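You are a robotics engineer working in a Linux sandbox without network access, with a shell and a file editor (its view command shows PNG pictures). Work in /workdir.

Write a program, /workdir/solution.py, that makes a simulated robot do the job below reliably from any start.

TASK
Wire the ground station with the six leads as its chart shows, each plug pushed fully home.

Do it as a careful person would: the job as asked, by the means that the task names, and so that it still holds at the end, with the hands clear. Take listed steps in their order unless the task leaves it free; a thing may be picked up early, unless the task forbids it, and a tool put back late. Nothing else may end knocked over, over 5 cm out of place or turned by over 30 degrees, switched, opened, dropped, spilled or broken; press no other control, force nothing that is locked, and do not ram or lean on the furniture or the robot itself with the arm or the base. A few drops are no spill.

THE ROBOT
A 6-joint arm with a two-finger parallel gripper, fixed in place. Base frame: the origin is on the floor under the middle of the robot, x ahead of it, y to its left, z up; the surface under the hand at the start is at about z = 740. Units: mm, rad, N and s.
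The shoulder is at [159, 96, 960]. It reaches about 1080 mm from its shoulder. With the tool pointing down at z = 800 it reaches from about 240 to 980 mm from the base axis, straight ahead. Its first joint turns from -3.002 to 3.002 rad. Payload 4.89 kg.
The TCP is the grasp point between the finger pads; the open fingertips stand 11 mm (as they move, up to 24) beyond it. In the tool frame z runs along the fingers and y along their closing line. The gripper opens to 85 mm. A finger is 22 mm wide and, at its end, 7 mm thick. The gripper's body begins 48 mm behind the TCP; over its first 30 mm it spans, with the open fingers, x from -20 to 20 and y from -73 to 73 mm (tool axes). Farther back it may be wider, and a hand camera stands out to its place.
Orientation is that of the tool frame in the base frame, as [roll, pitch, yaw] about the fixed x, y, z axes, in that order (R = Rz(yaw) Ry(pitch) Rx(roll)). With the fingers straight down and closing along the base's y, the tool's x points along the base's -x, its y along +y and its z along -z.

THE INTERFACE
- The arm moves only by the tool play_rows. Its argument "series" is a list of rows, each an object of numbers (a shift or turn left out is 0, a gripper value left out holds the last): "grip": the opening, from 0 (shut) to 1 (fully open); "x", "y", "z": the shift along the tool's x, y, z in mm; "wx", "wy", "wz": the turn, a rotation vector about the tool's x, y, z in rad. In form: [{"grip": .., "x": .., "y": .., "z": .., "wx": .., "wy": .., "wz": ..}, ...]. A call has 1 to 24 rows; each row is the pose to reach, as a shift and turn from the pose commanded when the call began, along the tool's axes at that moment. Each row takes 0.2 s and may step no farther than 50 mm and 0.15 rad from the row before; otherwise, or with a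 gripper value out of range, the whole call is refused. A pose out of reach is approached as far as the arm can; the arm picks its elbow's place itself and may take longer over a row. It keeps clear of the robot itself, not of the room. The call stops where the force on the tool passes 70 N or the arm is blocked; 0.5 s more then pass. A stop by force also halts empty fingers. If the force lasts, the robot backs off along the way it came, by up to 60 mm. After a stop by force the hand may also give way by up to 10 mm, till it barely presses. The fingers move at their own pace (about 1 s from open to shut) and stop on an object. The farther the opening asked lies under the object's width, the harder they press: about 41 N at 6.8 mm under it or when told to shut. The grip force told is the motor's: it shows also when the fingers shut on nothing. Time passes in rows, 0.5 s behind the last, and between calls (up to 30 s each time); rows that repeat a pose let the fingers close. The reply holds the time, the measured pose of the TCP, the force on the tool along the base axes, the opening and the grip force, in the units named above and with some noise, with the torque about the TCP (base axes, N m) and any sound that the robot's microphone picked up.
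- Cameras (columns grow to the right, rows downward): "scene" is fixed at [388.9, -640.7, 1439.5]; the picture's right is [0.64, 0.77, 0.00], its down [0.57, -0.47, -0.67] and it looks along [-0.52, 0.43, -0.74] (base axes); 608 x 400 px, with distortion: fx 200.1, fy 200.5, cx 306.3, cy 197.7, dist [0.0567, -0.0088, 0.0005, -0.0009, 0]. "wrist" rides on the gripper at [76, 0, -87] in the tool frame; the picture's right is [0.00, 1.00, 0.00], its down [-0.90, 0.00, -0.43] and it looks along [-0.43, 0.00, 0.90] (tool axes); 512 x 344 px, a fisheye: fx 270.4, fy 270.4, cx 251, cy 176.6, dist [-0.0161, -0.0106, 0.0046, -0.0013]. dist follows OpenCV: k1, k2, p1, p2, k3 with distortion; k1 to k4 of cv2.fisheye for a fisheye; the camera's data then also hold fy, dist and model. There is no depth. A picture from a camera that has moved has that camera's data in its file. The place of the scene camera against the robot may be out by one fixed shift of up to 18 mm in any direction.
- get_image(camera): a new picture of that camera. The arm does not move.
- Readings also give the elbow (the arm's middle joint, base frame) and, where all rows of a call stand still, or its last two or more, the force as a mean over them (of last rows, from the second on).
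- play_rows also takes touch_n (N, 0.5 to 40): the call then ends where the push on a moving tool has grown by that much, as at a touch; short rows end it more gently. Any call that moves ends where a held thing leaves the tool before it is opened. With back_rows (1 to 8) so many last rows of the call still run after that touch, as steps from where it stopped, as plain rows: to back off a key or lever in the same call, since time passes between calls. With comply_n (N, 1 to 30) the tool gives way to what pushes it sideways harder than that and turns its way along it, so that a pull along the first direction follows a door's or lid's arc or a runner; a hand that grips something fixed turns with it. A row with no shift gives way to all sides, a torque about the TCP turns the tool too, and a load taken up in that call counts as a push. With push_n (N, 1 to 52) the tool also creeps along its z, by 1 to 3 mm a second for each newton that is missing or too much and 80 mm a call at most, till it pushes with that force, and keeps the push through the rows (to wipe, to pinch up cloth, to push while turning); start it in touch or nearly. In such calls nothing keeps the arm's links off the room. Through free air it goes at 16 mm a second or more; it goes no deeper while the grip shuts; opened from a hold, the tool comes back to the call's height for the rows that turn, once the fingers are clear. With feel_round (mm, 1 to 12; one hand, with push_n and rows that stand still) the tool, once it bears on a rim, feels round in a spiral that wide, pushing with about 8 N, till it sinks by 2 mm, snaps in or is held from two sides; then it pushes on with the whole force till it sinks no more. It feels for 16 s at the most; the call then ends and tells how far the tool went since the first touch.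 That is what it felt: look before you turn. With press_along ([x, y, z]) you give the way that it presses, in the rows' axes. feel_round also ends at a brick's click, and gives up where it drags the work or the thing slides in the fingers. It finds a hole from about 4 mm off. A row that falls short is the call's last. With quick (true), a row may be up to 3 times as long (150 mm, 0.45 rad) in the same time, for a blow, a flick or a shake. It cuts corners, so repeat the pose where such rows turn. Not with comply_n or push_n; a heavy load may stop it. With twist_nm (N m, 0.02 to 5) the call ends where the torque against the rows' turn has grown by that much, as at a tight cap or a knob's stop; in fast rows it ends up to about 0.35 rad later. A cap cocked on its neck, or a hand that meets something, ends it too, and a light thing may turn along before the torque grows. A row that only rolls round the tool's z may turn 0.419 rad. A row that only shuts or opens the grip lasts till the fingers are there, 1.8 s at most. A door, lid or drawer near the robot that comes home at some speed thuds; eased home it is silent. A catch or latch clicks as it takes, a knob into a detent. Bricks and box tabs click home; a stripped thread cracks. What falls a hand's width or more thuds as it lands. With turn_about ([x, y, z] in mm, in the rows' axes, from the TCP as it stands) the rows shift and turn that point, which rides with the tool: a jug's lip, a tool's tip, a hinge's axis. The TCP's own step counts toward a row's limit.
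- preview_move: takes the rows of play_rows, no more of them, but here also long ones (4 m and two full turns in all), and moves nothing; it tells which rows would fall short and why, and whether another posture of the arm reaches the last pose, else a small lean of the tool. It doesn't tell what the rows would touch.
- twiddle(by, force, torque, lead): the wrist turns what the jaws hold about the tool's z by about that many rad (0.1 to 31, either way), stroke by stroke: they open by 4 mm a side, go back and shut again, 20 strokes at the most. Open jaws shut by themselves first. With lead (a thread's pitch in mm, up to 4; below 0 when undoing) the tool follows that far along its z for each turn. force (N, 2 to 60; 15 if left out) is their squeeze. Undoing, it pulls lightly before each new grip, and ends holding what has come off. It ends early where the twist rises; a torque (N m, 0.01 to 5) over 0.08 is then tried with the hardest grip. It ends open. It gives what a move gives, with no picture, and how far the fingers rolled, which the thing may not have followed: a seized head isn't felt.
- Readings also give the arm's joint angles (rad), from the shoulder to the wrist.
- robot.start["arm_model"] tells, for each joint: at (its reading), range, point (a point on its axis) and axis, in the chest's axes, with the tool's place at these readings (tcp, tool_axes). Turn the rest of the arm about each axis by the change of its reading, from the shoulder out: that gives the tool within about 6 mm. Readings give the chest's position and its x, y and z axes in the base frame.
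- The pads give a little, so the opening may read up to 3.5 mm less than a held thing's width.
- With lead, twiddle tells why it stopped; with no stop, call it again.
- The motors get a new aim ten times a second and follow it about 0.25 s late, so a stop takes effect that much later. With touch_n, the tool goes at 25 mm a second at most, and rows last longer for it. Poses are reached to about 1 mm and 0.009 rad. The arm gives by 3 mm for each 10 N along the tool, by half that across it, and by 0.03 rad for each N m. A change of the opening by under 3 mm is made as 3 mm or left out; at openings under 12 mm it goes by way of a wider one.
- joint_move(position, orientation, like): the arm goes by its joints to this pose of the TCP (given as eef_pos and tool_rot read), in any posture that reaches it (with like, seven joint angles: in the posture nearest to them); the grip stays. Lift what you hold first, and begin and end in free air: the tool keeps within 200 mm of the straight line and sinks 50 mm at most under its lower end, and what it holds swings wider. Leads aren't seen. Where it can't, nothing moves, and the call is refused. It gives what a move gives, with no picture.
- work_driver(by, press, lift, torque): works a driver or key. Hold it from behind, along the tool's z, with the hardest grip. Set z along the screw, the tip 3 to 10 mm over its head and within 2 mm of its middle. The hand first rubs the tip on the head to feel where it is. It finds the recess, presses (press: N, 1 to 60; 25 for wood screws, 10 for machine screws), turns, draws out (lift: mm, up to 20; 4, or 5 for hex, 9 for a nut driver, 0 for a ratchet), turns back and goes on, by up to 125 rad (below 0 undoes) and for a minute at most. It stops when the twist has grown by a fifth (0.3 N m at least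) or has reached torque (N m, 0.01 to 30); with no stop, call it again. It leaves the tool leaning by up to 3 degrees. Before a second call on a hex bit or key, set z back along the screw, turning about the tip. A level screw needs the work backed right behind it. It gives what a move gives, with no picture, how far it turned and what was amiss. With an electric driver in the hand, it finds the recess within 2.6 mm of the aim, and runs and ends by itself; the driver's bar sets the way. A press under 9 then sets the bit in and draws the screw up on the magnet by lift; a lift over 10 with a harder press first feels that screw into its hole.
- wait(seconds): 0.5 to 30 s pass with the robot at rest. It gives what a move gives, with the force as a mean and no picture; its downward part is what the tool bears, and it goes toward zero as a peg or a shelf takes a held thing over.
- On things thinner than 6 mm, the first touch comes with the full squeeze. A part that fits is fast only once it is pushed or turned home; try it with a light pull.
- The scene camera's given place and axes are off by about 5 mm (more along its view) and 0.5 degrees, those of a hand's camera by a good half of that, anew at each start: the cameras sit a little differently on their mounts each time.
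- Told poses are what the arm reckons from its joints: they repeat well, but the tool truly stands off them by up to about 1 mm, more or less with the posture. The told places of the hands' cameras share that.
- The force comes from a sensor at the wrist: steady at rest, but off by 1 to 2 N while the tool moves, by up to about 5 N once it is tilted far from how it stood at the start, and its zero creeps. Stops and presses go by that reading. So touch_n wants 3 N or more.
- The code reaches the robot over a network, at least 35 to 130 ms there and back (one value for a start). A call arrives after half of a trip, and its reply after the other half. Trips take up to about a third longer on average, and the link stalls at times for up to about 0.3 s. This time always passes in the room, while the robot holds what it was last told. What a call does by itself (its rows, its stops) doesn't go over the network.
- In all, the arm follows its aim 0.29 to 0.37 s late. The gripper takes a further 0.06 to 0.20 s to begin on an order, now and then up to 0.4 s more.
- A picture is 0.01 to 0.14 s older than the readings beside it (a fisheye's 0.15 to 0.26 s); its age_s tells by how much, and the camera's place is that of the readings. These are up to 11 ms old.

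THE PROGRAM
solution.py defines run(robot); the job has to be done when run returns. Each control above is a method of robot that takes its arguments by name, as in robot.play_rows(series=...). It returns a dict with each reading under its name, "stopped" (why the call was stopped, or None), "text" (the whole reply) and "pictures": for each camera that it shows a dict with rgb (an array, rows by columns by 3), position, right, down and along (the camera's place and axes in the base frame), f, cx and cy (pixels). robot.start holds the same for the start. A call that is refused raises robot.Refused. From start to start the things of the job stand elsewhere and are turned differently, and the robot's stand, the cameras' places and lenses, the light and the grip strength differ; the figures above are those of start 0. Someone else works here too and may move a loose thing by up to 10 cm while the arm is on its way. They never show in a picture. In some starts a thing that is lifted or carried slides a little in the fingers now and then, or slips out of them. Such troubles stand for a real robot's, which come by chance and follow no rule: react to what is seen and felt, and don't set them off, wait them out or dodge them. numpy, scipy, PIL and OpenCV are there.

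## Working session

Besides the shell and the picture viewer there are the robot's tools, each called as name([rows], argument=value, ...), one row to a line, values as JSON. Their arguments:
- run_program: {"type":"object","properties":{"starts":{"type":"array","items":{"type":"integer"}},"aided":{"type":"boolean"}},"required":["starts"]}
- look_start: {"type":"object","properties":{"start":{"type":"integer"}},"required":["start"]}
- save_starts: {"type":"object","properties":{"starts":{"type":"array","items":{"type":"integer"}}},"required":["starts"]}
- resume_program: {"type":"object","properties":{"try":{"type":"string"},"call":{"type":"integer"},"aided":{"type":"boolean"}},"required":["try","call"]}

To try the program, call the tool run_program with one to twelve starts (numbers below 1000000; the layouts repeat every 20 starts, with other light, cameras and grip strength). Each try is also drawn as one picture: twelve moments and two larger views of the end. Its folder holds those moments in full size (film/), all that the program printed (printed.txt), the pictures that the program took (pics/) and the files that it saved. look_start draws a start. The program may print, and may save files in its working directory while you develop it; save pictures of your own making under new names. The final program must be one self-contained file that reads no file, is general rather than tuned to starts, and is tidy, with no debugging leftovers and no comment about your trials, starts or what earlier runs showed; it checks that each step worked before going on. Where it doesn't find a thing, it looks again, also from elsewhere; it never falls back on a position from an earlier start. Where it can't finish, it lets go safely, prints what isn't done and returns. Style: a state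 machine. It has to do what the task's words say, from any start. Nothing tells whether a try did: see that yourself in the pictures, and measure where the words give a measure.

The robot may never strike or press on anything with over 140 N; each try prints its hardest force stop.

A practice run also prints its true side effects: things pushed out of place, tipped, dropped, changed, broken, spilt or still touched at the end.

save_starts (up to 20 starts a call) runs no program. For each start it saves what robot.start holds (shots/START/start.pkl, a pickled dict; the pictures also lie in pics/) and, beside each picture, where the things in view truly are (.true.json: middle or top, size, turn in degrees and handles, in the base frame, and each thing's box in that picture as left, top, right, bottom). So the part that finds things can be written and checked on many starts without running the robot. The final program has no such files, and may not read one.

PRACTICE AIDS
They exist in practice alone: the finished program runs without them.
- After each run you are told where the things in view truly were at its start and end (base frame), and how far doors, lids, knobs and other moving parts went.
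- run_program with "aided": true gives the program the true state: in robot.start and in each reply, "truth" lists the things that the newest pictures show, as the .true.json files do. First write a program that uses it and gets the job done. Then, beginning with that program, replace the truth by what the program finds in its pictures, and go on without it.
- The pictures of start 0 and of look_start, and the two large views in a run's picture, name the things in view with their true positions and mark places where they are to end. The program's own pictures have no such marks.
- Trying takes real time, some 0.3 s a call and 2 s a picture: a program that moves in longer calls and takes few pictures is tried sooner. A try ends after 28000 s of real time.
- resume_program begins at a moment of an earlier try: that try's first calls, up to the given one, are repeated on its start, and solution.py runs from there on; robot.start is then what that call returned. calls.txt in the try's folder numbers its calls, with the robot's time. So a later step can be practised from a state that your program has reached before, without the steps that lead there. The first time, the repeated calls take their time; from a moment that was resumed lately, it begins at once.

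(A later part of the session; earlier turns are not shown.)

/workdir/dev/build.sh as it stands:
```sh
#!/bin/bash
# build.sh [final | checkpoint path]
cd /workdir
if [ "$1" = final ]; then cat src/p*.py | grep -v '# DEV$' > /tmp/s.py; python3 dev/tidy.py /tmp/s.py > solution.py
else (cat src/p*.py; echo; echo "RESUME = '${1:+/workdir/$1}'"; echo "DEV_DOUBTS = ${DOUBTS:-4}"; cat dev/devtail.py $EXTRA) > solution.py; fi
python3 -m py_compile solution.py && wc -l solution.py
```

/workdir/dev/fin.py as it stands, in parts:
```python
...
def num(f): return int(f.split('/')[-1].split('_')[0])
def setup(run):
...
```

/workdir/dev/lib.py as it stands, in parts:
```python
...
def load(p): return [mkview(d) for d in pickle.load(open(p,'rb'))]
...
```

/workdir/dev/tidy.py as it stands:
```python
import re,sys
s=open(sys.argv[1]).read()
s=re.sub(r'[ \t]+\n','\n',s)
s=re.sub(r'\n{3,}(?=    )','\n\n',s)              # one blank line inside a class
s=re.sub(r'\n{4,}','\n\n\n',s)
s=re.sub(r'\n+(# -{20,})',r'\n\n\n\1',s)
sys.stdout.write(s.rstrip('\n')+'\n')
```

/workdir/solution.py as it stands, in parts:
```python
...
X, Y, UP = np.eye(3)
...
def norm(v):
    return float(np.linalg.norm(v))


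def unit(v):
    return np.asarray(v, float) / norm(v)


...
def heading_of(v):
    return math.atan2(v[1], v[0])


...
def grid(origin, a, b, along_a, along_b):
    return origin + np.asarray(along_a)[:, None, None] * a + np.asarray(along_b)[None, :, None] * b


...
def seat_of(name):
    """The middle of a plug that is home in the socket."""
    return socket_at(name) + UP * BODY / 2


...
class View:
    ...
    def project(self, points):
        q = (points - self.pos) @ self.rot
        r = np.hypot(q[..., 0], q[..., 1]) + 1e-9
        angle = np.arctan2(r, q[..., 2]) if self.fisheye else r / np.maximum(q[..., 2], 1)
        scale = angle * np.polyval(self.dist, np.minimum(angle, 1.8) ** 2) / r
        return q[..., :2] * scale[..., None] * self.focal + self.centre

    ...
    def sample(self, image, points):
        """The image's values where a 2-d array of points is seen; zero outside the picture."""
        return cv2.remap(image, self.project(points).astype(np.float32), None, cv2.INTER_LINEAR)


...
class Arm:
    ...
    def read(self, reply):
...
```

View /workdir/view/b.png

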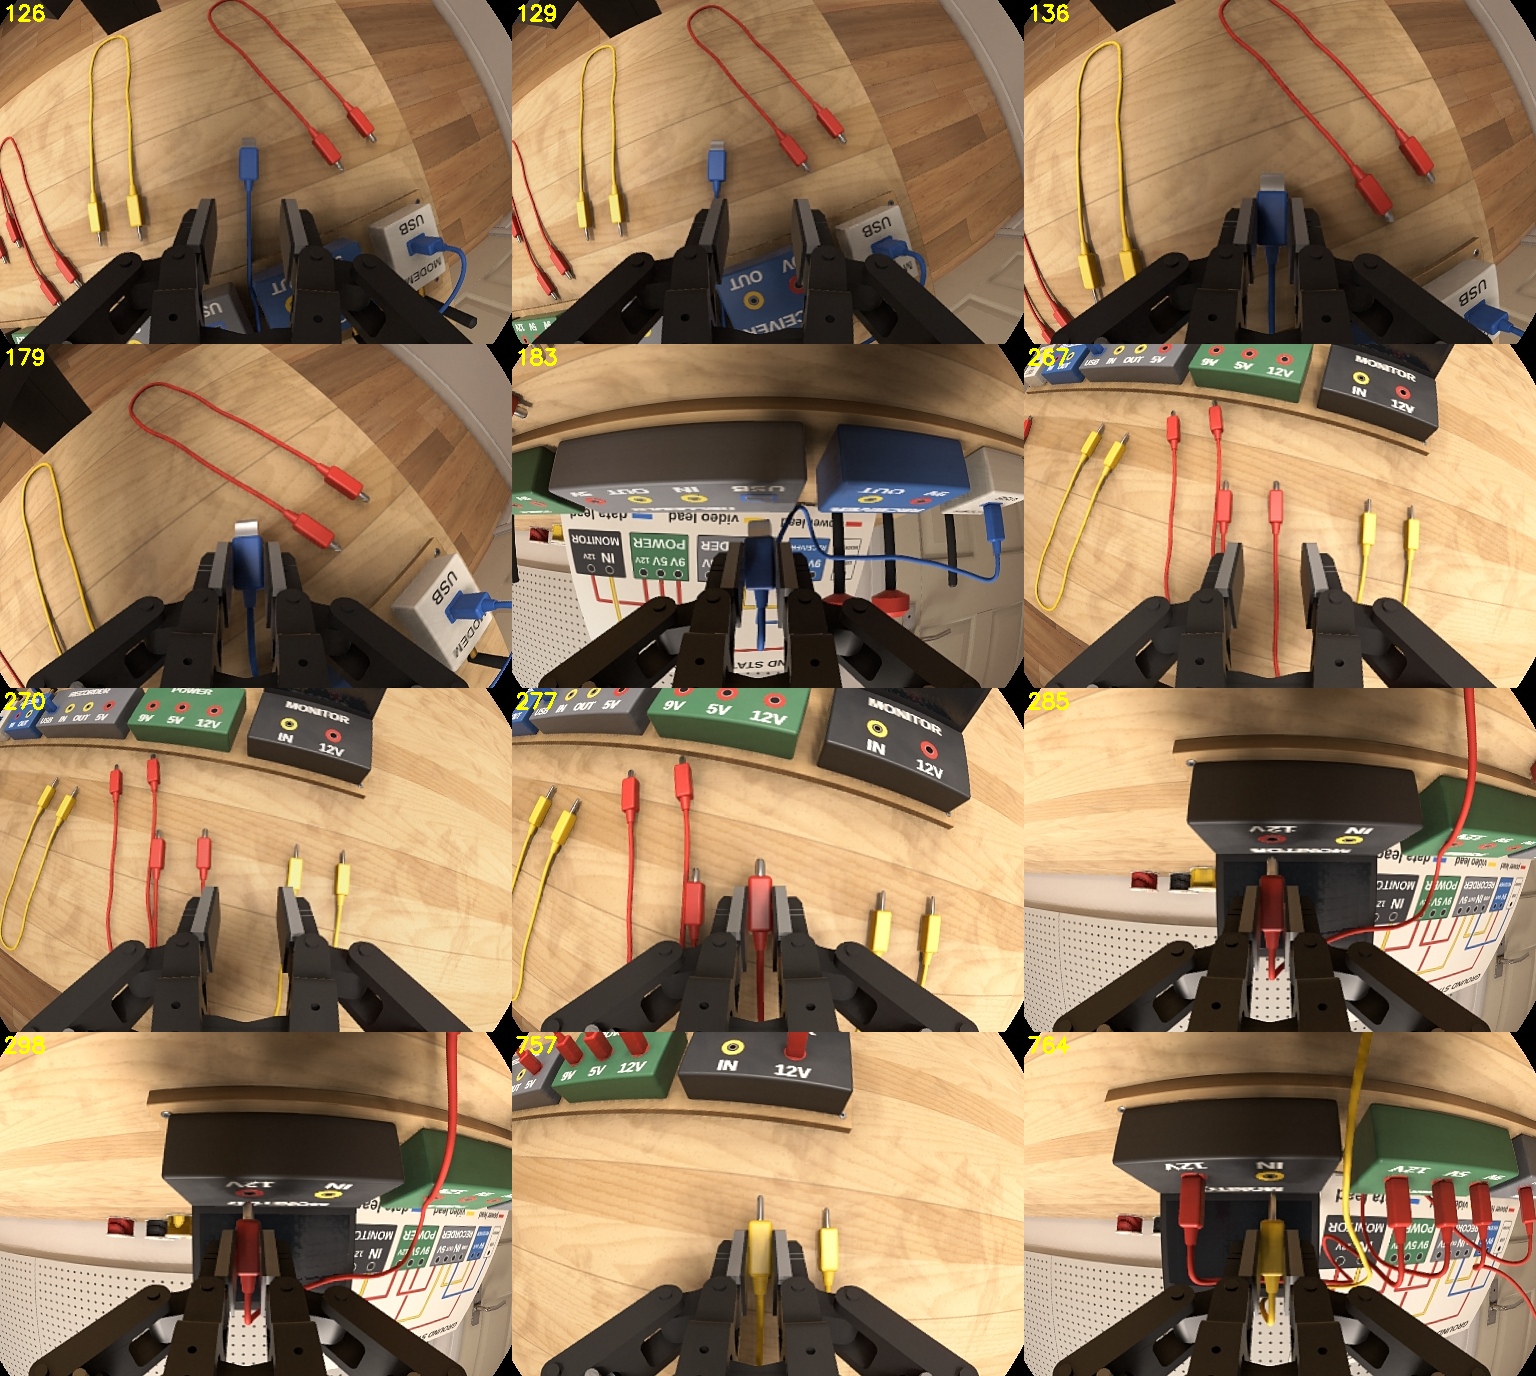

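```bash
cd /workdir && ls runs/049_start500/pics | grep png | tail -22 | tr '\n' ' '; python3 - <<'E'
import cv2,numpy as np,glob
R='runs/049_start500/pics/'
im=cv2.imread(R+'764_wrist.png')[110:230,320:512]
cv2.imwrite('view/b.png',cv2.resize(im,None,fx=6,fy=6,interpolation=cv2.INTER_CUBIC))
E
```

```text
747_wrist.png 751_wrist.png 757_wrist.png 764_wrist.png 797_wrist.png 800_wrist.png 803_wrist.png 806_wrist.png 809_wrist.png 812_wrist.png 815_wrist.png 820_wrist.png 823_wrist.png 829_wrist.png 833_wrist.png 851_wrist.png 854_wrist.png 857_wrist.png 860_wrist.png 863_wrist.png 866_wrist.png 870_wrist.png 
```

View /workdir/view/b.png

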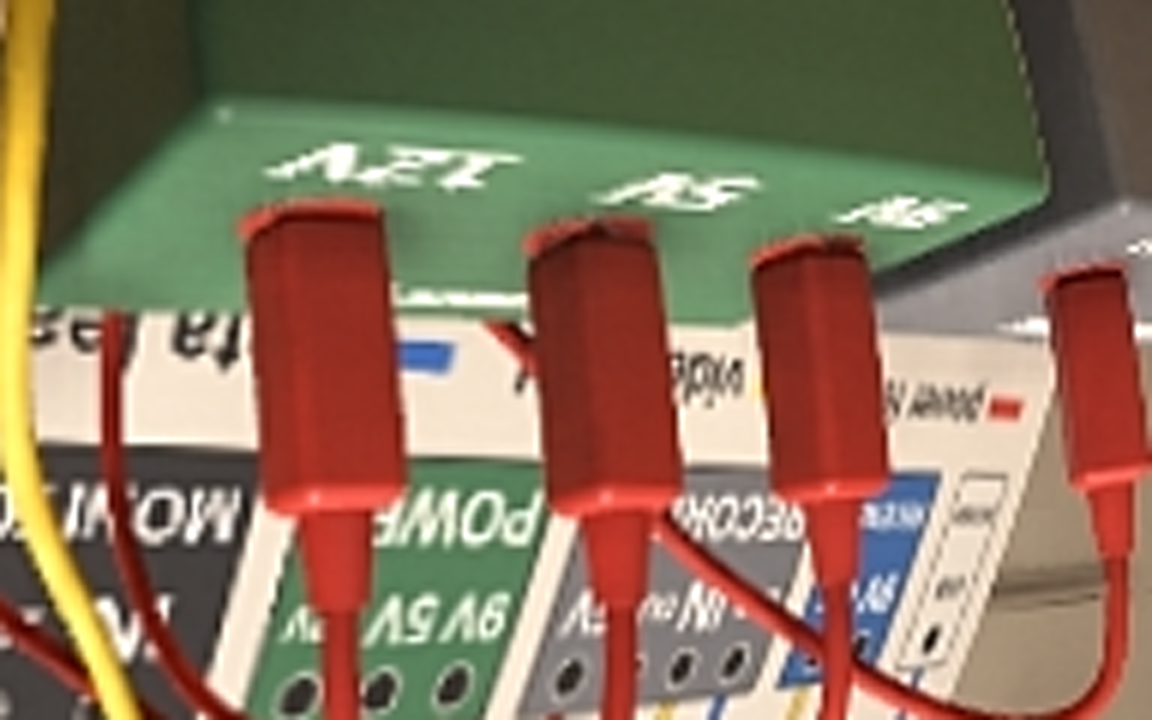

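```bash
cd /workdir && cat dev/mkck.py; echo -----; cat dev/devtail.py; echo -----; cat dev/fin.py; echo ----; cat dev/ed.py; python3 - <<'E'
L=[l.split() for l in open('/workdir/runs/049_start500/calls.txt')]
import glob,json
F=sorted((f for f in glob.glob('/workdir/runs/049_start500/pics/*_wrist.json')),key=lambda f:int(f.split('/')[-1].split('_')[0]))[1:]
G=[l for l in L if l[3]=='get_image']
for f,l in zip(F,G):
    z=json.load(open(f))['position']
    if z[2]<1040 and 280<int(l[0])<520: print(f.split('/')[-1],l[:2],[round(a) for a in z])
E
```

```text
# mkck.py run call unplugged... : a checkpoint for a try of the final build
exec(open('/workdir/dev/ftop.py').read().split("if __name__")[0])
run,call=sys.argv[1],int(sys.argv[2]); s=run.split('start')[1]
F,view=setup(run); v=view(F[8])
cells={n:c.cell_contents for n,c in zip(view.__code__.co_freevars,view.__closure__)}
start={k:x for k,x in pickle.load(open(f'shots/{s}/start.pkl','rb')).items() if k not in ('pictures','truth')}
d=dict(plugged={n:None for n in SOCKETS if n not in sys.argv[3:]})
pickle.dump((d,dict(frame=cells['frame'],mount=cells['mount']),start),open(f'{run}/c{call:04d}.pkl','wb'))
-----


class Counting:
    def __init__(self, robot, n=0):
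        self.__dict__.update(_robot=robot, n=n, start=robot.start, Refused=robot.Refused)

    def __getattr__(self, name):
        f = getattr(self._robot, name)
        def call(**k):
            self.__dict__["n"] += 1
            return f(**k)
        return call


class DevJob(Job):
    def checkpoint(self):
        d = {k: v for k, v in self.__dict__.items() if k not in ("robot", "arm", "views", "close_views", "planner", "locate", "loose")}
        a = {k: v for k, v in self.arm.__dict__.items() if k not in ("robot", "reply", "kin", "truth")}
        import copyreg
        def plain(o):
            if isinstance(o, (Plug, Grasp, Plan)): return (type(o).__name__, {k: plain(v) for k, v in o.__dict__.items()}, "obj")
            if isinstance(o, list): return [plain(x) for x in o]
            if isinstance(o, dict): return {k: plain(v) for k, v in o.items()}
            return o
        start = {k: v for k, v in self.robot.start.items() if k not in ("pictures", "truth")}
        pickle.dump((plain(d), a, start), open("c%04d.pkl" % self.robot.n, "wb"))
        self.log("[call %d]" % self.robot.n)

    def survey(self):
        self.checkpoint()
        if self.doubts >= DEV_DOUBTS:
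            self.log("ABORT")
            return self.finish
        return Job.survey(self)

    def restore(self, path):
        d, a, start = pickle.load(open(path, "rb"))
        def full(o):
            if isinstance(o, tuple) and len(o) == 3 and isinstance(o[2], str) and o[2] == "obj":
                return globals()[o[0]](**{k: full(v) for k, v in o[1].items()})
            if isinstance(o, list): return [full(x) for x in o]
            if isinstance(o, dict): return {k: full(v) for k, v in o.items()}
            return o
        self.__dict__.update(full(d))
        self.arm.__dict__.update(a)
        self.arm.kin = Kinematics(start, self.arm.frame)
        self.arm.read(self.arm.reply)
        if 'aim' not in a: self.arm.aim = self.arm.pose
        self.robot.__dict__.update(start=start, n=int(path[-8:-4]))
        self.doubts = min(self.doubts, 1)
        self.locate = self.survey


def run(robot):
    if RESUME:
        import types
        reply = robot.start
        robot = Counting(robot)
        robot.__dict__["start"] = dict(pickle.load(open(RESUME, "rb"))[2], **{k: v for k, v in reply.items() if k != "arm_model"})
        job = DevJob(robot)
        job.restore(RESUME)
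    else:
        job = DevJob(Counting(robot))
    job.run()
-----
# helpers for tries of the final build: views from the saved pictures
exec(open('/workdir/dev/lib.py').read())
def pic(f):
    d=json.load(open(f[:-3]+'json')); d={k:np.array(v) if isinstance(v,list) else v for k,v in d.items()}; d['rgb']=cv2.imread(f)[...,::-1].copy(); return d
def num(f): return int(f.split('/')[-1].split('_')[0])
def setup(run):
    F=sorted(glob.glob(run+'/pics/*_wrist.png'),key=num)[1:]; base=(np.zeros(3),np.eye(3))
    for f in F[:3]:
        v=View(pic(f),base); m=find_station(v,v.pos+v.rot[:,2]*(v.pos[2]-780)/-v.rot[2,2])
        if m[0]>0.5: break
    frame,mount=calibrate([pic(x) for x in F[F.index(f)+1:F.index(f)+7]],station_frame(*m[1:]))
    def view(f,opening=85):
        p=pic(f); cam=np.column_stack([p['right'],p['down'],p['along']]); c=np.array([[0,-0.903,-0.43],[1,0,0],[0,-0.43,0.903]])
        rot=cam@c.T; pos=p['position']-rot@CAMERA_AT
        v=View(p,frame,mount,(((pos-frame[0])@frame[1],frame[1].T@rot),opening)); v.frame=frame; return v
    return F,view
----
def sub(path, a, b):
    path='/workdir/src/'+path; s=open(path).read(); assert s.count(a)==1, (path,a,s.count(a)); open(path,'w').write(s.replace(a,b))
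def block(path, start, end, new):
    path='/workdir/src/'+path; s=open(path).read(); assert s.count(start)==1,(start,s.count(start)); i=s.index(start); j=s.index(end,i) if end else len(s); open(path,'w').write(s[:i]+new+s[j:])
def add(path, new):
    path='/workdir/src/'+path; s=open(path).read().rstrip('\n'); open(path,'w').write(s+'\n'+new)
P0,P1,P2,P3,P4,P5='p0_head.py','p1_arm.py','p2_station.py','p3_plugs.py','p4_plan.py','p5_job.py'
349_wrist.json ['310', '445.2'] [230, -551, 977]
352_wrist.json ['313', '446.7'] [242, -513, 986]
358_wrist.json ['319', '457.1'] [205, -543, 915]
362_wrist.json ['323', '463.1'] [276, -496, 820]
405_wrist.json ['364', '519.7'] [320, -496, 967]
409_wrist.json ['367', '521.2'] [307, -533, 976]
415_wrist.json ['373', '532.3'] [366, -512, 916]
423_wrist.json ['380', '553.9'] [300, -472, 819]
463_wrist.json ['419', '604.0'] [325, -413, 962]
466_wrist.json ['422', '605.5'] [361, -393, 972]
473_wrist.json ['428', '615.9'] [327, -416, 899]
476_wrist.json ['431', '620.8'] [368, -407, 820]
519_wrist.json ['473', '680.3'] [369, -364, 966]
523_wrist.json ['476', '682.0'] [335, -385, 976]
529_wrist.json ['482', '692.9'] [395, -402, 916]
536_wrist.json ['489', '716.0'] [415, -358, 824]
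```

```bash
cd /workdir && cat src/p1_arm.py
```

```text
# ---------------------------------------------------------------- camera

class View:
    """A picture, with its lens and the camera's pose in the working frame."""

    def __init__(self, picture, frame, mount=np.zeros(6), hand=None):
        origin, axes = frame
        rot = np.column_stack([picture["right"], picture["down"], picture["along"]])
        self.rgb = picture["rgb"]
        self.pos = (picture["position"] + rot @ mount[:3] - origin) @ axes
        self.rot = axes.T @ rot @ turn(mount[3:] / 100)
        self.focal = np.array([picture["f"], picture["fy"]])
        self.centre = np.array([picture["cx"], picture["cy"]])
        self.fisheye = picture["model"] == "fisheye"
        self.dist = np.r_[picture["dist"][:4 if self.fisheye else 2][::-1], 1.0]
        self.hand = hand
        self.colours = None

    def project(self, points):
        q = (points - self.pos) @ self.rot
        r = np.hypot(q[..., 0], q[..., 1]) + 1e-9
        angle = np.arctan2(r, q[..., 2]) if self.fisheye else r / np.maximum(q[..., 2], 1)
        scale = angle * np.polyval(self.dist, np.minimum(angle, 1.8) ** 2) / r
        return q[..., :2] * scale[..., None] * self.focal + self.centre

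    def ray(self, pixels):
        """The directions in which the hand camera sees these pixels."""
        m = (pixels - self.centre) / self.focal
        angle = bent = np.hypot(m[..., 0], m[..., 1]) + 1e-9
        for _ in range(5):
            angle = bent / np.polyval(self.dist, angle ** 2)
        side = m * (np.sin(angle) / bent)[..., None]
        return np.concatenate([side, np.cos(angle)[..., None]], -1) @ self.rot.T

    def sample(self, image, points):
        """The image's values where a 2-d array of points is seen; zero outside the picture."""
        return cv2.remap(image, self.project(points).astype(np.float32), None, cv2.INTER_LINEAR)


# ---------------------------------------------------------------- arm

class Kinematics:
    """The arm's joints, from the model that the robot gives, in the working frame."""

    def __init__(self, start, frame):
        model = start["arm_model"]
        chest = frame[1].T @ np.array(start["chest axes"]).T
        offset = (start["chest position"] - frame[0]) @ frame[1]
        self.joints = [i for i, axis in enumerate(model["axis"]) if np.any(axis)]
        self.zero = np.array(model["at"])[self.joints]
        self.limits = np.array(model["range"])[self.joints]
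        self.points = np.array(model["point"])[self.joints] @ chest.T + offset
        self.axes = np.array([unit(model["axis"][i]) for i in self.joints]) @ chest.T
        self.tcp = chest @ model["tcp"] + offset
        self.tool = chest @ np.array(model["tool_axes"]).T

    def forward(self, q):
        """The tool's position and axes, and each joint's point and axis."""
        rot, shift, points, axes = np.eye(3), np.zeros(3), [], []
        for point, axis, angle in zip(self.points, self.axes, q - self.zero):
            points.append(rot @ point + shift)
            axes.append(rot @ axis)
            rot = rot @ turn(axis * angle)
            shift = points[-1] - rot @ point
        return rot @ self.tcp + shift, rot @ self.tool, np.array(points), np.array(axes)

    def follow(self, q, pos, rot):
        """The joint angles near q that reach the pose, whatever their limits, or None."""
        for _ in range(40):
            p, r, points, axes = self.forward(q)
            error = np.r_[(pos - p) / 300, cv2.Rodrigues(rot @ r.T)[0].ravel()]
            if np.abs(error).max() < 2e-3:
                return q
            jacobian = np.vstack([np.cross(axes, p - points).T / 300, axes.T])
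            step = jacobian.T @ np.linalg.solve(jacobian @ jacobian.T + 1e-3 * np.eye(6), error)
            q = q + step * min(1, 0.4 / np.abs(step).max())
        return None

    def bearing(self, pos):
        return heading_of(pos - self.points[0])

    def solve(self, pos, rot):
        """The joint angles that reach the pose in the arm's usual posture, or None."""
        q = self.zero.copy()
        q[0] += wrap(self.bearing(pos) - self.bearing(self.tcp))
        r = self.forward(q)[1]
        q = self.follow(q, pos, turn(swing(r[:, 2], rot[:, 2])) @ r)
        if q is not None:
            roll = self.forward(q)[1].T @ rot
            q[5] = wrap(q[5] + math.atan2(roll[1, 0], roll[0, 0]))
        return q

    def allows(self, q, margin=0.03):
        return (q is not None and np.all(q > self.limits[:, 0] + margin)
                and np.all(q < self.limits[:, 1] - margin))

    def raised(self, pose, pos):
        """The tool at pos with its fingers down, and its last joint about as it is at the pose."""
        q = self.solve(*pose)
        rot = turn(swing(pose[1][:, 2], -UP)) @ pose[1]
        q = q if q is None else self.follow(q, pos, rot)
        return pos, rot if q is None else self.forward(np.r_[q[:5], np.clip(q[5], -2.9, 2.9)])[1]

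    def through(self, corners, step=40):
        """Poses on straight lines through the corners, turning as the joints would, or None."""
        angles = [self.solve(*corner) for corner in corners]
        if angles[0] is None or not all(self.allows(q, 0.01) for q in angles[1:]):
            return None
        poses = [corners[0]]
        for (a, q0), (b, q1) in itertools.pairwise(zip(corners, angles)):
            n = max(1, math.ceil(norm(b[0] - a[0]) / step), math.ceil(norm(q1[3:] - q0[3:]) / 0.12))
            for f in np.arange(1, n + 1) / n:
                rot = self.forward(q0 + (q1 - q0) * f)[1] if f < 1 else b[1]
                poses += between(poses[-1], (a[0] + (b[0] - a[0]) * f, rot), step + 1, 0.148)
        return poses[1:]


class Blocked(Exception):
    """A move through free air did not arrive."""


def between(a, b, step, angle=0.13):
    """Evenly spaced poses on the straight way from pose a (left out) to pose b."""
    spin = turn_vector(b[1] @ a[1].T)
    n = max(1, math.ceil(norm(b[0] - a[0]) / step), math.ceil(norm(spin) / angle))
    return [(a[0] + (b[0] - a[0]) * k / n, turn(spin * k / n) @ a[1]) for k in range(1, n + 1)]


class Arm:
    """Moves the tool through poses (position, axes) of the working frame."""

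    def __init__(self, robot):
        self.robot = robot
        self.reply = robot.start
        self.mount = np.zeros(6)
        self.pops = 0
        self.use_frame(np.zeros(3), np.eye(3))

    def use_frame(self, origin, axes):
        self.frame = (origin, axes)
        self.kin = Kinematics(self.robot.start, self.frame)
        self.read(self.reply)
        self.aim = self.pose

    def read(self, reply):
        origin, axes = self.frame
        self.reply = reply
        self.pose = ((reply["eef_pos"] - origin) @ axes,
                     axes.T @ Rotation.from_euler("xyz", reply["tool_rot"]).as_matrix())
        self.force = np.array(reply.get("mean force") or reply["contact_force"]) @ axes
        self.opening = reply["gripper_width"]
        self.q = np.array(reply["joint angles"])[self.kin.joints]

    def rows(self, poses, opening=None):
        pos, rot = self.aim
        rows, last = [], np.zeros(3)
        for p, r in poses:
            spin = turn_vector(rot.T @ r)
            last = min(spin, spin * (1 - math.tau / max(norm(spin), 1e-9)), key=lambda s: norm(s - last))
            values = np.r_[(p - pos) @ rot, last].tolist()
            rows.append(dict(zip(("x", "y", "z", "wx", "wy", "wz"), values)))
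            if opening is not None:
                rows[-1]["grip"] = float(opening / FULL_OPENING)
        return rows

    def play(self, poses, opening=None, **options):
        """One call of the robot. Returns why it was stopped, or None."""
        self.read(self.robot.play_rows(series=self.rows(poses, opening), **options))
        self.aim = self.pose if self.reply["stopped"] else poses[-1]
        self.pops += self.heard("pop")
        if self.reply.get("heard"):  # DEV
            print("%.0f      heard" % self.reply["time"], self.reply["heard"], self.pose[0].round(), file=open("log.txt", "a"))  # DEV
        return self.reply["stopped"]

    def heard(self, sound):
        return sound in str(self.reply.get("heard"))

    def ease(self, shift, step=5):
        """Take the load off the tool and shift it, whether or not it gets all the way."""
        goal = shifted(self.pose, shift)
        self.play(between(self.aim, goal, step)[-20:] + [goal])

    def move(self, poses, opening=None, rest=2, **options):
        """Follow the poses through free air and come to rest at the last."""
        poses = poses + [poses[-1]] * rest
        for i in range(0, len(poses), 20):
            stopped = self.play(poses[i:i + 20], opening, **options)
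            missed = (norm(self.aim[0] - self.pose[0]) > 8
                      or norm(turn_vector(self.aim[1].T @ self.pose[1])) > 0.06)
            if stopped or missed:
                self.aim = self.pose
                raise Blocked(stopped or "the arm fell short")
        self.aim = self.pose

    def reaches(self, poses):
        """Whether the robot can follow these poses with room to spare from itself and its joints' stops."""
        def tighter(pose):  # high up, the upper arm leans back toward the robot's body
            inward = -toward(self.kin.bearing(pose[0]))
            return shifted(pose, (inward * 20 + UP * 10) * ((pose[0] + self.frame[0])[2] > TABLE_Z + 480))
        keep = np.unique(np.linspace(0, len(poses) - 1, 24).round().astype(int))
        try:
            reply = self.robot.preview_move(series=self.rows([tighter(poses[i]) for i in keep]))
        except self.robot.Refused:
            return False
        if not reply["text"].startswith("every row is in reach"):  # DEV
            print("     preview", self.aim[0].round(), "->", poses[-1][0].round(), self.q.round(2), poses[keep[int(reply["text"].split("(row ")[1].split(":")[0]) - 1]][0].round(), reply["text"][:400].split("(row")[1], file=open("preview.txt", "a"))  # DEV
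        return reply["text"].startswith("every row is in reach")

    def overhead(self, goal):
        """Corners from here to the goal by way of the travelling height."""
        ends = [self.kin.raised(pose, np.r_[pose[0][:2], TRAVEL_Z]) for pose in (self.aim, goal)
                if pose[0][2] < TRAVEL_Z - 30]
        return ends + [goal]

    def go(self, corners, opening=None, step=45, **options):
        """Travel through the corners if the arm can; tells whether it did."""
        way = self.kin.through([self.aim] + corners, step)
        if way is None or not self.reaches(way):
            return False
        self.move(way, opening, **options)
        return True

    def picture(self):
        reply = self.robot.get_image(camera="wrist")
        self.truth = reply.get("truth")  # DEV
        if reply.get("heard"):  # DEV
            print("      heard in picture", reply["heard"], file=open("log.txt", "a"))  # DEV
        return reply["pictures"]["wrist"]

    def view(self):
        picture = self.picture()
        view = View(picture, self.frame, self.mount, (self.pose, self.opening))
        view.truth, view.frame = self.truth, self.frame  # DEV
        return view
```

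```bash
cd /workdir && sed -n '378,398p' runs/049_start500/calls.txt; ls shots | tr '\n' ' ' | cut -c1-600; DOUBTS=12 dev/build.sh
```

```text
378 551.5 s play_rows
379 553.8 s play_rows
380 553.9 s get_image
381 555.2 s play_rows
382 556.4 s play_rows
383 557.5 s play_rows
384 558.6 s play_rows
385 559.8 s play_rows
386 560.9 s play_rows
387 562.1 s play_rows
388 563.2 s play_rows
389 564.4 s play_rows
390 565.5 s play_rows
391 567.0 s play_rows
392 568.4 s play_rows
393 571.1 s play_rows
394 571.2 s preview_move
395 575.9 s play_rows
396 577.9 s play_rows
397 578.0 s get_image
398 578.0 s preview_move
0 1 10 11 119 12 13 14 15 16 17 18 19 2 3 306 4 5 6 7 8 9 
1738 solution.py
```

run_program(starts=[500])

```text
start 500: the program ran to its end; ended at 1018 s after 727 calls; force stops 0; side effects: none; picture: runs/050_start500/film.png
truly, at the start (base frame, mm): power lead middle [472.0, -188.0, 743.0]; power plug middle [583.0, -222.0, 746.0], turned 62.0 degrees; power plug middle [562.0, -261.0, 746.0], turned 62.0 degrees; power lead middle [273.0, -443.0, 743.0]; power plug middle [382.0, -473.0, 746.0], turned 70.0 degrees; power plug middle [367.0, -515.0, 746.0], turned 70.0 degrees; power lead middle [175.0, -444.0, 743.0]; power plug middle [284.0, -483.0, 746.0], turned 59.0 degrees; power plug middle [262.0, -521.0, 746.0], turned 59.0 degrees; video lead middle [349.0, -299.0, 743.0]; video plug middle [433.0, -381.0, 746.0], turned 35.0 degrees; video plug middle [397.0, -407.0, 746.0], turned 35.0 degrees; video lead middle [101.0, -528.0, 743.0]; video plug middle [207.0, -581.0, 746.0], turned 53.0 degrees; video plug middle [180.0, -616.0, 746.0], turned 53.0 degrees; data lead middle [424.0, -258.0, 742.0]
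truly, at the end (base frame, mm): power lead middle [526.0, -465.0, 869.0]; power plug middle [607.0, -359.0, 797.0], turned 44.0 degrees; power plug middle [420.0, -546.0, 797.0], turned -135.0 degrees; power lead middle [440.0, -593.0, 808.0]; power plug middle [462.0, -504.0, 797.0], turned -93.0 degrees; power plug middle [396.0, -570.0, 797.0], turned -136.0 degrees; power lead middle [384.0, -659.0, 845.0]; power plug middle [372.0, -594.0, 797.0], turned -44.0 degrees; power plug middle [291.0, -675.0, 797.0], turned -135.0 degrees; video lead middle [585.0, -418.0, 825.0]; video plug middle [581.0, -384.0, 795.0], turned 45.0 degrees; video plug middle [511.0, -456.0, 795.0], turned -135.0 degrees; video lead middle [402.0, -583.0, 836.0]; video plug middle [487.0, -480.0, 795.0], turned 135.0 degrees; data lead middle [609.0, -414.0, 820.0]; data plug middle [657.0, -308.0, 797.0], turned -135.0 degrees
All six leads are plugged in.
```

```bash
cd /workdir && cp old/final_5.py solution.py; grep -E "push|eased|->|RIM|SHORT|SNAP|seats|held [0-9]" runs/050_start500/log.txt | cut -c1-210
```

```text
52   seats / 0
52 -> MODEM USB d(-84.1 -123.9 4.0 h-8 t-0 r0 m0.91) spot None held d(-3.3 -0.0 26.1 h-0 t-36 r-0 m0.00) w 16.0 32.0 cost 2.7 lean 0 [-135. -110.    6.]
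86    held 3 16.0 slide 0.5
107    held 4 16.0 slide 0.5
119   push 9.6/0 9.0/4 7.0/6 5.9/8 5.3/11 4.3/15 0.4/12S 0.4/17 0.2/23 [ 0.1 -0.6] [-1.  -0.6]
120   eased 0.3 [ 2.  -5.4 -0.3]
145   seats 0.2 / 0
145 -> RECORDER USB d(-112.5 -103.0 4.0 h159 t-0 r0 m0.90) spot None held d(-2.5 0.0 26.0 h-0 t-32 r-0 m0.00) w 16.0 32.0 cost 1.0 lean 0 None
169    held 7 16.0 slide 0.5
176    held 8 16.0 slide -0.75
188   push 9.9/-1 8.5/4 7.3/6 6.0/7 5.0/11 0.1/8S 0.0/14 0.2/18 0.2/25 [ 0.9 -0.9] [-2.1  0.4]
190   eased 0.3 [ 1.7 -5.7 -1. ]
214   seats 0.3 0.1 / 0
214 -> MONITOR 12V p(-130.1 -430.6 6.0 h14 t-0 r0 m0.85) spot None held p(-2.2 0.0 24.4 h0 t-36 r0 m0.00) w 12.0 28.0 cost 1.5 lean 0 [-135. -458.    6.]
245    held 11 12.0 slide 1.25
266    held 12 12.0 slide 0.25
278   push 10.2/1 8.5/4 7.5/6 6.4/9 5.0/14 0.6/9S 0.6/14 0.6/19 0.6/25 [ 0.8 -0.5] [0.3 2. ]
279   eased 0.6 [ 2.5 -6.1  1.6]
302   seats 0.4 -0.0 -0.3 / 0
302 -> POWER 12V p(-120.6 -464.2 9.5 h-158 t18 r-2 m0.88) spot None held p(-1.6 -0.0 23.6 h-0 t-36 r0 m0.00) w 12.0 28.0 cost 0.0 lean 0 None
329    held 15 12.0 slide 0.75
335    held 16 12.0 slide -1.0
345   push 9.7/2 8.7/5 7.6/6 6.1/9 5.4/13 0.8/9S 0.9/16 0.8/21 [ 0.5 -0.5] [0.6 0.6]
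347   eased 0.8 [-1.8 -6.8 -1.2]
371   seats 0.1 0.7 0.4 -0.7 / 0
371 -> POWER 5V p(-60.5 -352.0 6.0 h24 t-0 r0 m0.85) spot None held p(-2.2 0.0 24.4 h-0 t-36 r-0 m0.00) w 12.0 28.0 cost 0.1 lean 0 [-135. -340.    6.]
403    held 19 12.0 slide 1.0
424    held 20 12.0 slide 0.5
436   push 9.7/1 7.9/4 7.1/7 5.9/9 4.9/13 0.5/9S 0.5/14 0.5/19 0.5/27 [ 1.2 -0.4] [1.  1.1]
438   eased 0.5 [ 2.5 -5.4 -0.7]
463   seats 0.6 -0.1 -0.8 0.1 -1.0 / 0
463 -> RECORDER 5V p(-77.8 -333.6 13.5 h165 t37 r-31 m0.93) spot None held p(-1.6 0.0 23.6 h0 t-36 r0 m0.00) w 12.0 28.0 cost 0.0 lean 0 None
488    held 23 16.8 slide 0.0
493    held 24 16.8 slide -1.0
504   push 10.4/2 9.0/5 7.8/7 6.3/10 5.5/14 0.9/10S 0.8/15 0.8/20 [ 1.4 -0.6] [-0.1  0.2]
505   eased 0.8 [-1.3 -7.2 -0.6]
530   seats -0.2 -0.2 -0.8 -0.0 0.1 -1.1 / 0
530 -> RECORDER IN v(-116.9 -253.5 6.0 h-10 t-0 r0 m0.90) spot None held v(-2.2 -0.0 24.4 h0 t-36 r0 m0.00) w 12.0 28.0 cost 0.0 lean 0 [-135. -168.    6.]
563    held 27 12.0 slide 1.0
586    held 28 12.0 slide 0.5
603   push 14.4/1 12.5/3 10.9/5 7.9/5 7.7/10 7.0/13 6.2/15 5.8/20 rock 1.1/10S 1.1/16 0.9/20 [ 1.4 -0.5] [0.6 0.4]
604   eased 1.0 [ 1.4 -5.9 -1.6]
629   seats 0.1 0.1 -1.1 -0.8 0.0 0.2 -0.4 / 0
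629 -> RECEIVER OUT v(-131.5 -196.4 6.9 h-145 t5 r1 m0.85) spot None held v(-1.6 0.0 23.6 h0 t-36 r-0 m0.00) w 12.0 28.0 cost 0.0 lean 0 None
654    held 31 12.0 slide 1.75
660    held 32 12.0 slide -1.0
674   push 15.0/-0 12.7/1 10.9/4 9.7/6 7.0/5 6.0/9 5.8/14 4.9/16 0.9/14S 0.9/20 0.8/24 [ 1.3 -0.7] [-0.4  0.5]
676   eased 0.9 [-1.6 -6.8 -1.1]
700   seats 0.2 -0.1 0.1 -0.1 -0.8 -0.3 0.7 -0.2 / 0
700 -> POWER 9V p(-101.5 -34.2 6.0 h16 t-0 r0 m0.89) spot None held p(-2.2 0.0 24.4 h-0 t-36 r-0 m0.00) w 12.0 28.0 cost 0.0 lean 0 [-135. -296.    6.]
732    held 35 12.0 slide 1.25
755    held 36 12.0 slide 0.25
766   push 10.3/2 8.7/5 7.8/7 6.2/10 5.8/13 0.9/10S 0.8/15 0.8/20 [ 0.8 -0.4] [0.1 1.4]
767   eased 0.8 [ 1.8 -7.9 -0.6]
792   seats 0.7 0.3 2.0 -0.1 -0.4 0.1 -0.1 0.3 -0.4 / 0
792 -> RECEIVER 9V p(-109.9 -295.5 6.0 h-144 t-0 r0 m0.84) spot None held p(-2.2 -0.0 24.4 h-0 t-36 r-0 m0.00) w 12.0 28.0 cost 0.0 lean 0 None
816    held 39 12.0 slide 2.0
823    held 40 12.0 slide -1.25
835   push 9.7/2 8.4/5 7.6/8 6.0/10 5.3/14 0.8/10S 0.8/14 0.7/19 0.8/24 [ 1.1 -0.3] [-0.1  0. ]
837   eased 0.7 [ 1.6 -6.2 -2. ]
861   seats 0.2 -0.3 0.5 0.5 -0.5 -0.6 -0.2 -0.3 0.5 -0.5 / 0
861 -> MONITOR IN v(-128.1 -512.2 6.0 h7 t-0 r0 m0.90) spot None held v(-2.2 -0.0 24.4 h-0 t-36 r-0 m0.00) w 12.0 28.0 cost 0.0 lean 0 [-135. -436.    6.]
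888    held 43 12.0 slide 1.5
909    held 44 12.0 slide 0.25
922   push 15.0/-0 12.0/-0 11.0/2 9.7/5 6.7/5 6.1/9 5.1/12 0.6/8S 0.6/14 0.6/20 [ 1.1 -0.6] [ 1.4 -0.7]
924   eased 0.5 [ 1.3 -5.5 -1.6]
948   seats 0.5 0.2 0.1 0.7 -0.5 -0.4 0.0 -0.1 0.3 -0.1 -0.5 / 0
948 -> RECORDER OUT v(-140.8 -424.6 6.0 h-176 t-0 r0 m0.87) spot None held v(-2.2 -0.0 24.4 h0 t-36 r-0 m0.00) w 12.0 28.0 cost 0.0 lean 0 None
972    held 47 12.0 slide 1.5
978    held 48 12.0 slide -1.5
991   push 14.9/-0 13.0/2 11.2/4 7.8/4 7.1/6 6.3/10 5.8/14 1.2/9S 1.1/15 1.1/21 [ 1.7 -0.5] [ 1.2 -0.6]
993   eased 1.2 [ 1.3 -6.1 -2.5]
1017   seats 0.2 -0.1 0.7 0.0 -0.4 -0.3 -0.6 -0.3 -1.2 -1.1 -0.4 -0.1 / 0
```

```bash
cd /workdir && cat > dev/t_rock.py <<'E'
import numpy as np
from scipy.spatial.transform import Rotation as R
def show(tag,r):
    print(tag,r['eef_pos'],np.round(r['tool_rot'],3),'F',r.get('mean force') or r['contact_force'],'T',r['wrist_torque'],'w',r['gripper_width'],r.get('heard'))
def run(robot):
    r=robot.start; show('start',r)
E
cp dev/t_rock.py solution.py; python3 - <<'E'
exec(open('/workdir/dev/fin.py').read())
for run in ('runs/049_start500','runs/050_start500'):
    F,view=setup(run); v=view(F[8]); cells={n:c.cell_contents for n,c in zip(view.__code__.co_freevars,view.__closure__)}
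    print(cells['frame'][0].round(2),np.degrees(heading_of(cells['frame'][1][:,0])).round(2),cells['mount'].round(2))
E
```

```text
[ 657.3 -307.2  739.6] -44.97 [ 1.8  2.4 -1.2 -0.3 -0.1 -0.3]
[ 657.3 -307.2  739.6] -44.96 [ 1.8  2.5 -1.2 -0.2 -0.1 -0.3]
```

resume_program(try="049_start500", call=389)

```text
start 500: the program ran to its end; ended at 564 s after 0 calls; force stops 0; side effects: gs power1 b is still touched; picture: runs/051_start500/film.png
truly, at the start (base frame, mm): power lead middle [472.0, -188.0, 743.0]; power plug middle [583.0, -222.0, 746.0], turned 62.0 degrees; power plug middle [562.0, -261.0, 746.0], turned 62.0 degrees; power lead middle [273.0, -443.0, 743.0]; power plug middle [382.0, -473.0, 746.0], turned 70.0 degrees; power plug middle [367.0, -515.0, 746.0], turned 70.0 degrees; power lead middle [175.0, -444.0, 743.0]; power plug middle [284.0, -483.0, 746.0], turned 59.0 degrees; power plug middle [262.0, -521.0, 746.0], turned 59.0 degrees; video lead middle [349.0, -299.0, 743.0]; video plug middle [433.0, -381.0, 746.0], turned 35.0 degrees; video plug middle [397.0, -407.0, 746.0], turned 35.0 degrees; video lead middle [101.0, -528.0, 743.0]; video plug middle [207.0, -581.0, 746.0], turned 53.0 degrees; video plug middle [180.0, -616.0, 746.0], turned 53.0 degrees; data lead middle [424.0, -258.0, 742.0]
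truly, at the end (base frame, mm): power lead middle [472.0, -188.0, 743.0]; power plug middle [583.0, -222.0, 746.0], turned 62.0 degrees; power plug middle [562.0, -261.0, 746.0], turned 62.0 degrees; power lead middle [425.0, -601.0, 797.0]; power plug middle [363.0, -487.0, 755.0], turned -123.0 degrees; power plug middle [396.0, -570.0, 797.0], turned -135.0 degrees; power lead middle [385.0, -659.0, 839.0]; power plug middle [372.0, -594.0, 797.0], turned -44.0 degrees; power plug middle [292.0, -675.0, 797.0], turned -135.0 degrees; video plug middle [433.0, -381.0, 746.0], turned 35.0 degrees; video plug middle [397.0, -407.0, 746.0], turned 35.0 degrees; video lead middle [101.0, -528.0, 743.0]; video plug middle [207.0, -581.0, 746.0], turned 53.0 degrees; video plug middle [180.0, -616.0, 746.0], turned 53.0 degrees; data lead middle [607.0, -411.0, 814.0]; data plug middle [657.0, -308.0, 797.0], turned -135.0 degrees
start [381.2, -555.3, 810.2] [-3.141  0.946  2.356] F [-2.5, -5.2, 16.7] T [-0.01, -0.85, 0.67] w 12.0 None
```

```bash
cd /workdir && cp old/final_5.py solution.py && python3 - <<'E'
exec(open('/workdir/dev/fin.py').read())
F,view=setup('runs/049_start500'); ims=[]
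for f in F:
    if num(f)<423: continue
    v=view(f); c=seat_of('POWER 5V'); d=norm(v.pos-c)
    px=v.project(c)
    if d>215 or not (20<px[0]<492 and 20<px[1]<324) or (c-v.pos)@v.rot[:,2]<0: continue
    a=unit(np.cross(UP,c-v.pos))
    P=grid(c,UP,a,np.arange(32,-26,-0.2),np.arange(24,-24,-0.2))
    im=v.sample(v.rgb,P)[...,::-1].copy()
    for z in (13,-13): 
        y=int((32-z)/0.2); cv2.line(im,(0,y),(50,y),(0,255,0),1); cv2.line(im,(190,y),(240,y),(0,255,0),1)
    cv2.putText(im,'%d d%d'%(num(f),d),(3,16),0,0.55,(0,255,255),1); ims.append(im)
while len(ims)%6: ims.append(ims[0]*0)
cv2.imwrite('view/b.png',np.vstack([np.hstack(ims[i:i+6]) for i in range(0,len(ims),6)]))
E
```

```text
(no output)
```

View /workdir/view/b.png

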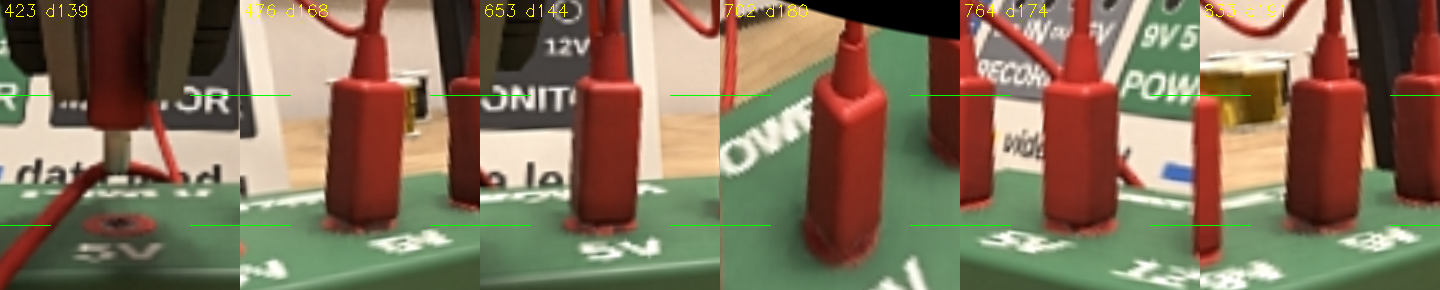

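```bash
cd /workdir && cat > solution.py <<'E'
import numpy as np
def show(tag,r):
    print(tag,r['eef_pos'],np.round(r['tool_rot'],3),'F',r.get('mean force') or r['contact_force'],'T',r['wrist_torque'],'w',r['gripper_width'],r.get('heard'))
def run(robot):
    show('start',robot.start)
    robot.get_image(camera='wrist')
E
```

```text
(no output)
```

resume_program(try="049_start500", call=391)

```text
start 500: the program ran to its end; ended at 567 s after 1 calls; force stops 0; side effects: gs power1 b is still touched; picture: runs/052_start500/film.png
truly, at the start (base frame, mm): power lead middle [472.0, -188.0, 743.0]; power plug middle [583.0, -222.0, 746.0], turned 62.0 degrees; power plug middle [562.0, -261.0, 746.0], turned 62.0 degrees; power lead middle [273.0, -443.0, 743.0]; power plug middle [382.0, -473.0, 746.0], turned 70.0 degrees; power plug middle [367.0, -515.0, 746.0], turned 70.0 degrees; power lead middle [175.0, -444.0, 743.0]; power plug middle [284.0, -483.0, 746.0], turned 59.0 degrees; power plug middle [262.0, -521.0, 746.0], turned 59.0 degrees; video lead middle [349.0, -299.0, 743.0]; video plug middle [433.0, -381.0, 746.0], turned 35.0 degrees; video plug middle [397.0, -407.0, 746.0], turned 35.0 degrees; video lead middle [101.0, -528.0, 743.0]; video plug middle [207.0, -581.0, 746.0], turned 53.0 degrees; video plug middle [180.0, -616.0, 746.0], turned 53.0 degrees; data lead middle [424.0, -258.0, 742.0]
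truly, at the end (base frame, mm): power lead middle [472.0, -188.0, 743.0]; power plug middle [583.0, -222.0, 746.0], turned 62.0 degrees; power plug middle [562.0, -261.0, 746.0], turned 62.0 degrees; power lead middle [425.0, -601.0, 797.0]; power plug middle [363.0, -487.0, 755.0], turned -123.0 degrees; power plug middle [396.0, -570.0, 797.0], turned -135.0 degrees; power lead middle [385.0, -659.0, 839.0]; power plug middle [372.0, -594.0, 797.0], turned -44.0 degrees; power plug middle [292.0, -675.0, 797.0], turned -135.0 degrees; video plug middle [433.0, -381.0, 746.0], turned 35.0 degrees; video plug middle [397.0, -407.0, 746.0], turned 35.0 degrees; video lead middle [101.0, -528.0, 743.0]; video plug middle [207.0, -581.0, 746.0], turned 53.0 degrees; video plug middle [180.0, -616.0, 746.0], turned 53.0 degrees; data lead middle [607.0, -411.0, 814.0]; data plug middle [657.0, -308.0, 797.0], turned -135.0 degrees
start [381.1, -555.2, 810.2] [3.14  0.95  2.351] F [-2.8, -4.8, -1.1] T [0.23, -0.53, 0.61] w 12.0 None
```

resume_program(try="049_start500", call=393)

```text
start 500: the program ran to its end; ended at 571 s after 1 calls; force stops 0; side effects: none; picture: runs/053_start500/film.png
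truly, at the start (base frame, mm): power lead middle [472.0, -188.0, 743.0]; power plug middle [583.0, -222.0, 746.0], turned 62.0 degrees; power plug middle [562.0, -261.0, 746.0], turned 62.0 degrees; power lead middle [273.0, -443.0, 743.0]; power plug middle [382.0, -473.0, 746.0], turned 70.0 degrees; power plug middle [367.0, -515.0, 746.0], turned 70.0 degrees; power lead middle [175.0, -444.0, 743.0]; power plug middle [284.0, -483.0, 746.0], turned 59.0 degrees; power plug middle [262.0, -521.0, 746.0], turned 59.0 degrees; video lead middle [349.0, -299.0, 743.0]; video plug middle [433.0, -381.0, 746.0], turned 35.0 degrees; video plug middle [397.0, -407.0, 746.0], turned 35.0 degrees; video lead middle [101.0, -528.0, 743.0]; video plug middle [207.0, -581.0, 746.0], turned 53.0 degrees; video plug middle [180.0, -616.0, 746.0], turned 53.0 degrees; data lead middle [424.0, -258.0, 742.0]
truly, at the end (base frame, mm): power lead middle [472.0, -188.0, 743.0]; power plug middle [583.0, -222.0, 746.0], turned 62.0 degrees; power plug middle [562.0, -261.0, 746.0], turned 62.0 degrees; power lead middle [424.0, -601.0, 798.0]; power plug middle [363.0, -487.0, 755.0], turned -124.0 degrees; power plug middle [396.0, -570.0, 797.0], turned -135.0 degrees; power lead middle [385.0, -659.0, 839.0]; power plug middle [372.0, -594.0, 797.0], turned -44.0 degrees; power plug middle [292.0, -675.0, 797.0], turned -135.0 degrees; video lead middle [349.0, -299.0, 743.0]; video plug middle [433.0, -381.0, 746.0], turned 35.0 degrees; video plug middle [397.0, -407.0, 746.0], turned 35.0 degrees; video lead middle [101.0, -528.0, 743.0]; video plug middle [207.0, -581.0, 746.0], turned 53.0 degrees; video plug middle [180.0, -616.0, 746.0], turned 53.0 degrees;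 data lead middle [607.0, -411.0, 814.0]
start [330.0, -503.3, 856.8] [3.14  0.95  2.351] F [-2.83, -4.97, -2.46] T [0.21, -0.5, 0.61] w 20.8 None
```

```bash
cd /workdir && cp old/final_5.py solution.py
```

```text
(no output)
```

```bash
cd /workdir && python3 - <<'E'
exec(open('/workdir/dev/fin.py').read())
F,view=setup('runs/049_start500'); ims=[]
for f in [sorted(glob.glob('runs/053_start500/pics/*_wrist.png'),key=num)[-1],'runs/049_start500/pics/476_wrist.png','runs/049_start500/pics/653_wrist.png']:
  for name in ('POWER 5V','POWER 12V'):
    v=view(f); c=seat_of(name); d=norm(v.pos-c)
    a=unit(np.cross(UP,c-v.pos))
    P=grid(c,UP,a,np.arange(32,-26,-0.2),np.arange(24,-24,-0.2))
    im=v.sample(v.rgb,P)[...,::-1].copy()
    for z in (13,-13): 
        y=int((32-z)/0.2); cv2.line(im,(0,y),(50,y),(0,255,0),1); cv2.line(im,(190,y),(240,y),(0,255,0),1)
    cv2.putText(im,'%d %s'%(num(f),name),(3,16),0,0.55,(0,255,255),1); ims.append(im)
cv2.imwrite('view/b.png',np.hstack(ims))
E
```

```text
(no output)
```

View /workdir/view/b.png

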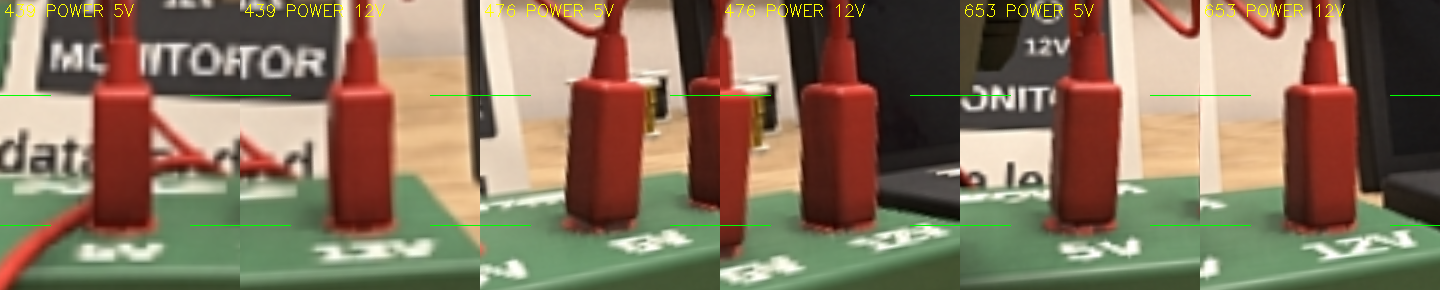

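```bash
cd /workdir && sed -n '417,432p' runs/049_start500/calls.txt | tr '\n' ';'; python3 - <<'E'
import cv2,numpy as np
R='runs/049_start500/pics/'
ims=[]
for n in ['463','466','473','476']:
    im=cv2.resize(cv2.imread(R+n+'_wrist.png'),None,fx=1.4,fy=1.4,interpolation=cv2.INTER_CUBIC); cv2.putText(im,n,(3,20),0,0.7,(0,255,255),2); ims.append(im)
cv2.imwrite('view/b.png',np.vstack([np.hstack(ims[i:i+2]) for i in range(0,4,2)]))
E
```

```text
417 600.1 s preview_move;418 603.9 s play_rows;419 604.0 s get_image;420 604.0 s preview_move;421 605.4 s play_rows;422 605.5 s get_image;423 609.0 s play_rows;424 611.4 s play_rows;425 612.5 s play_rows;426 614.1 s play_rows;427 615.8 s play_rows;428 615.9 s get_image;429 616.0 s preview_move;430 620.7 s play_rows;431 620.8 s get_image;432 622.1 s play_rows;
```

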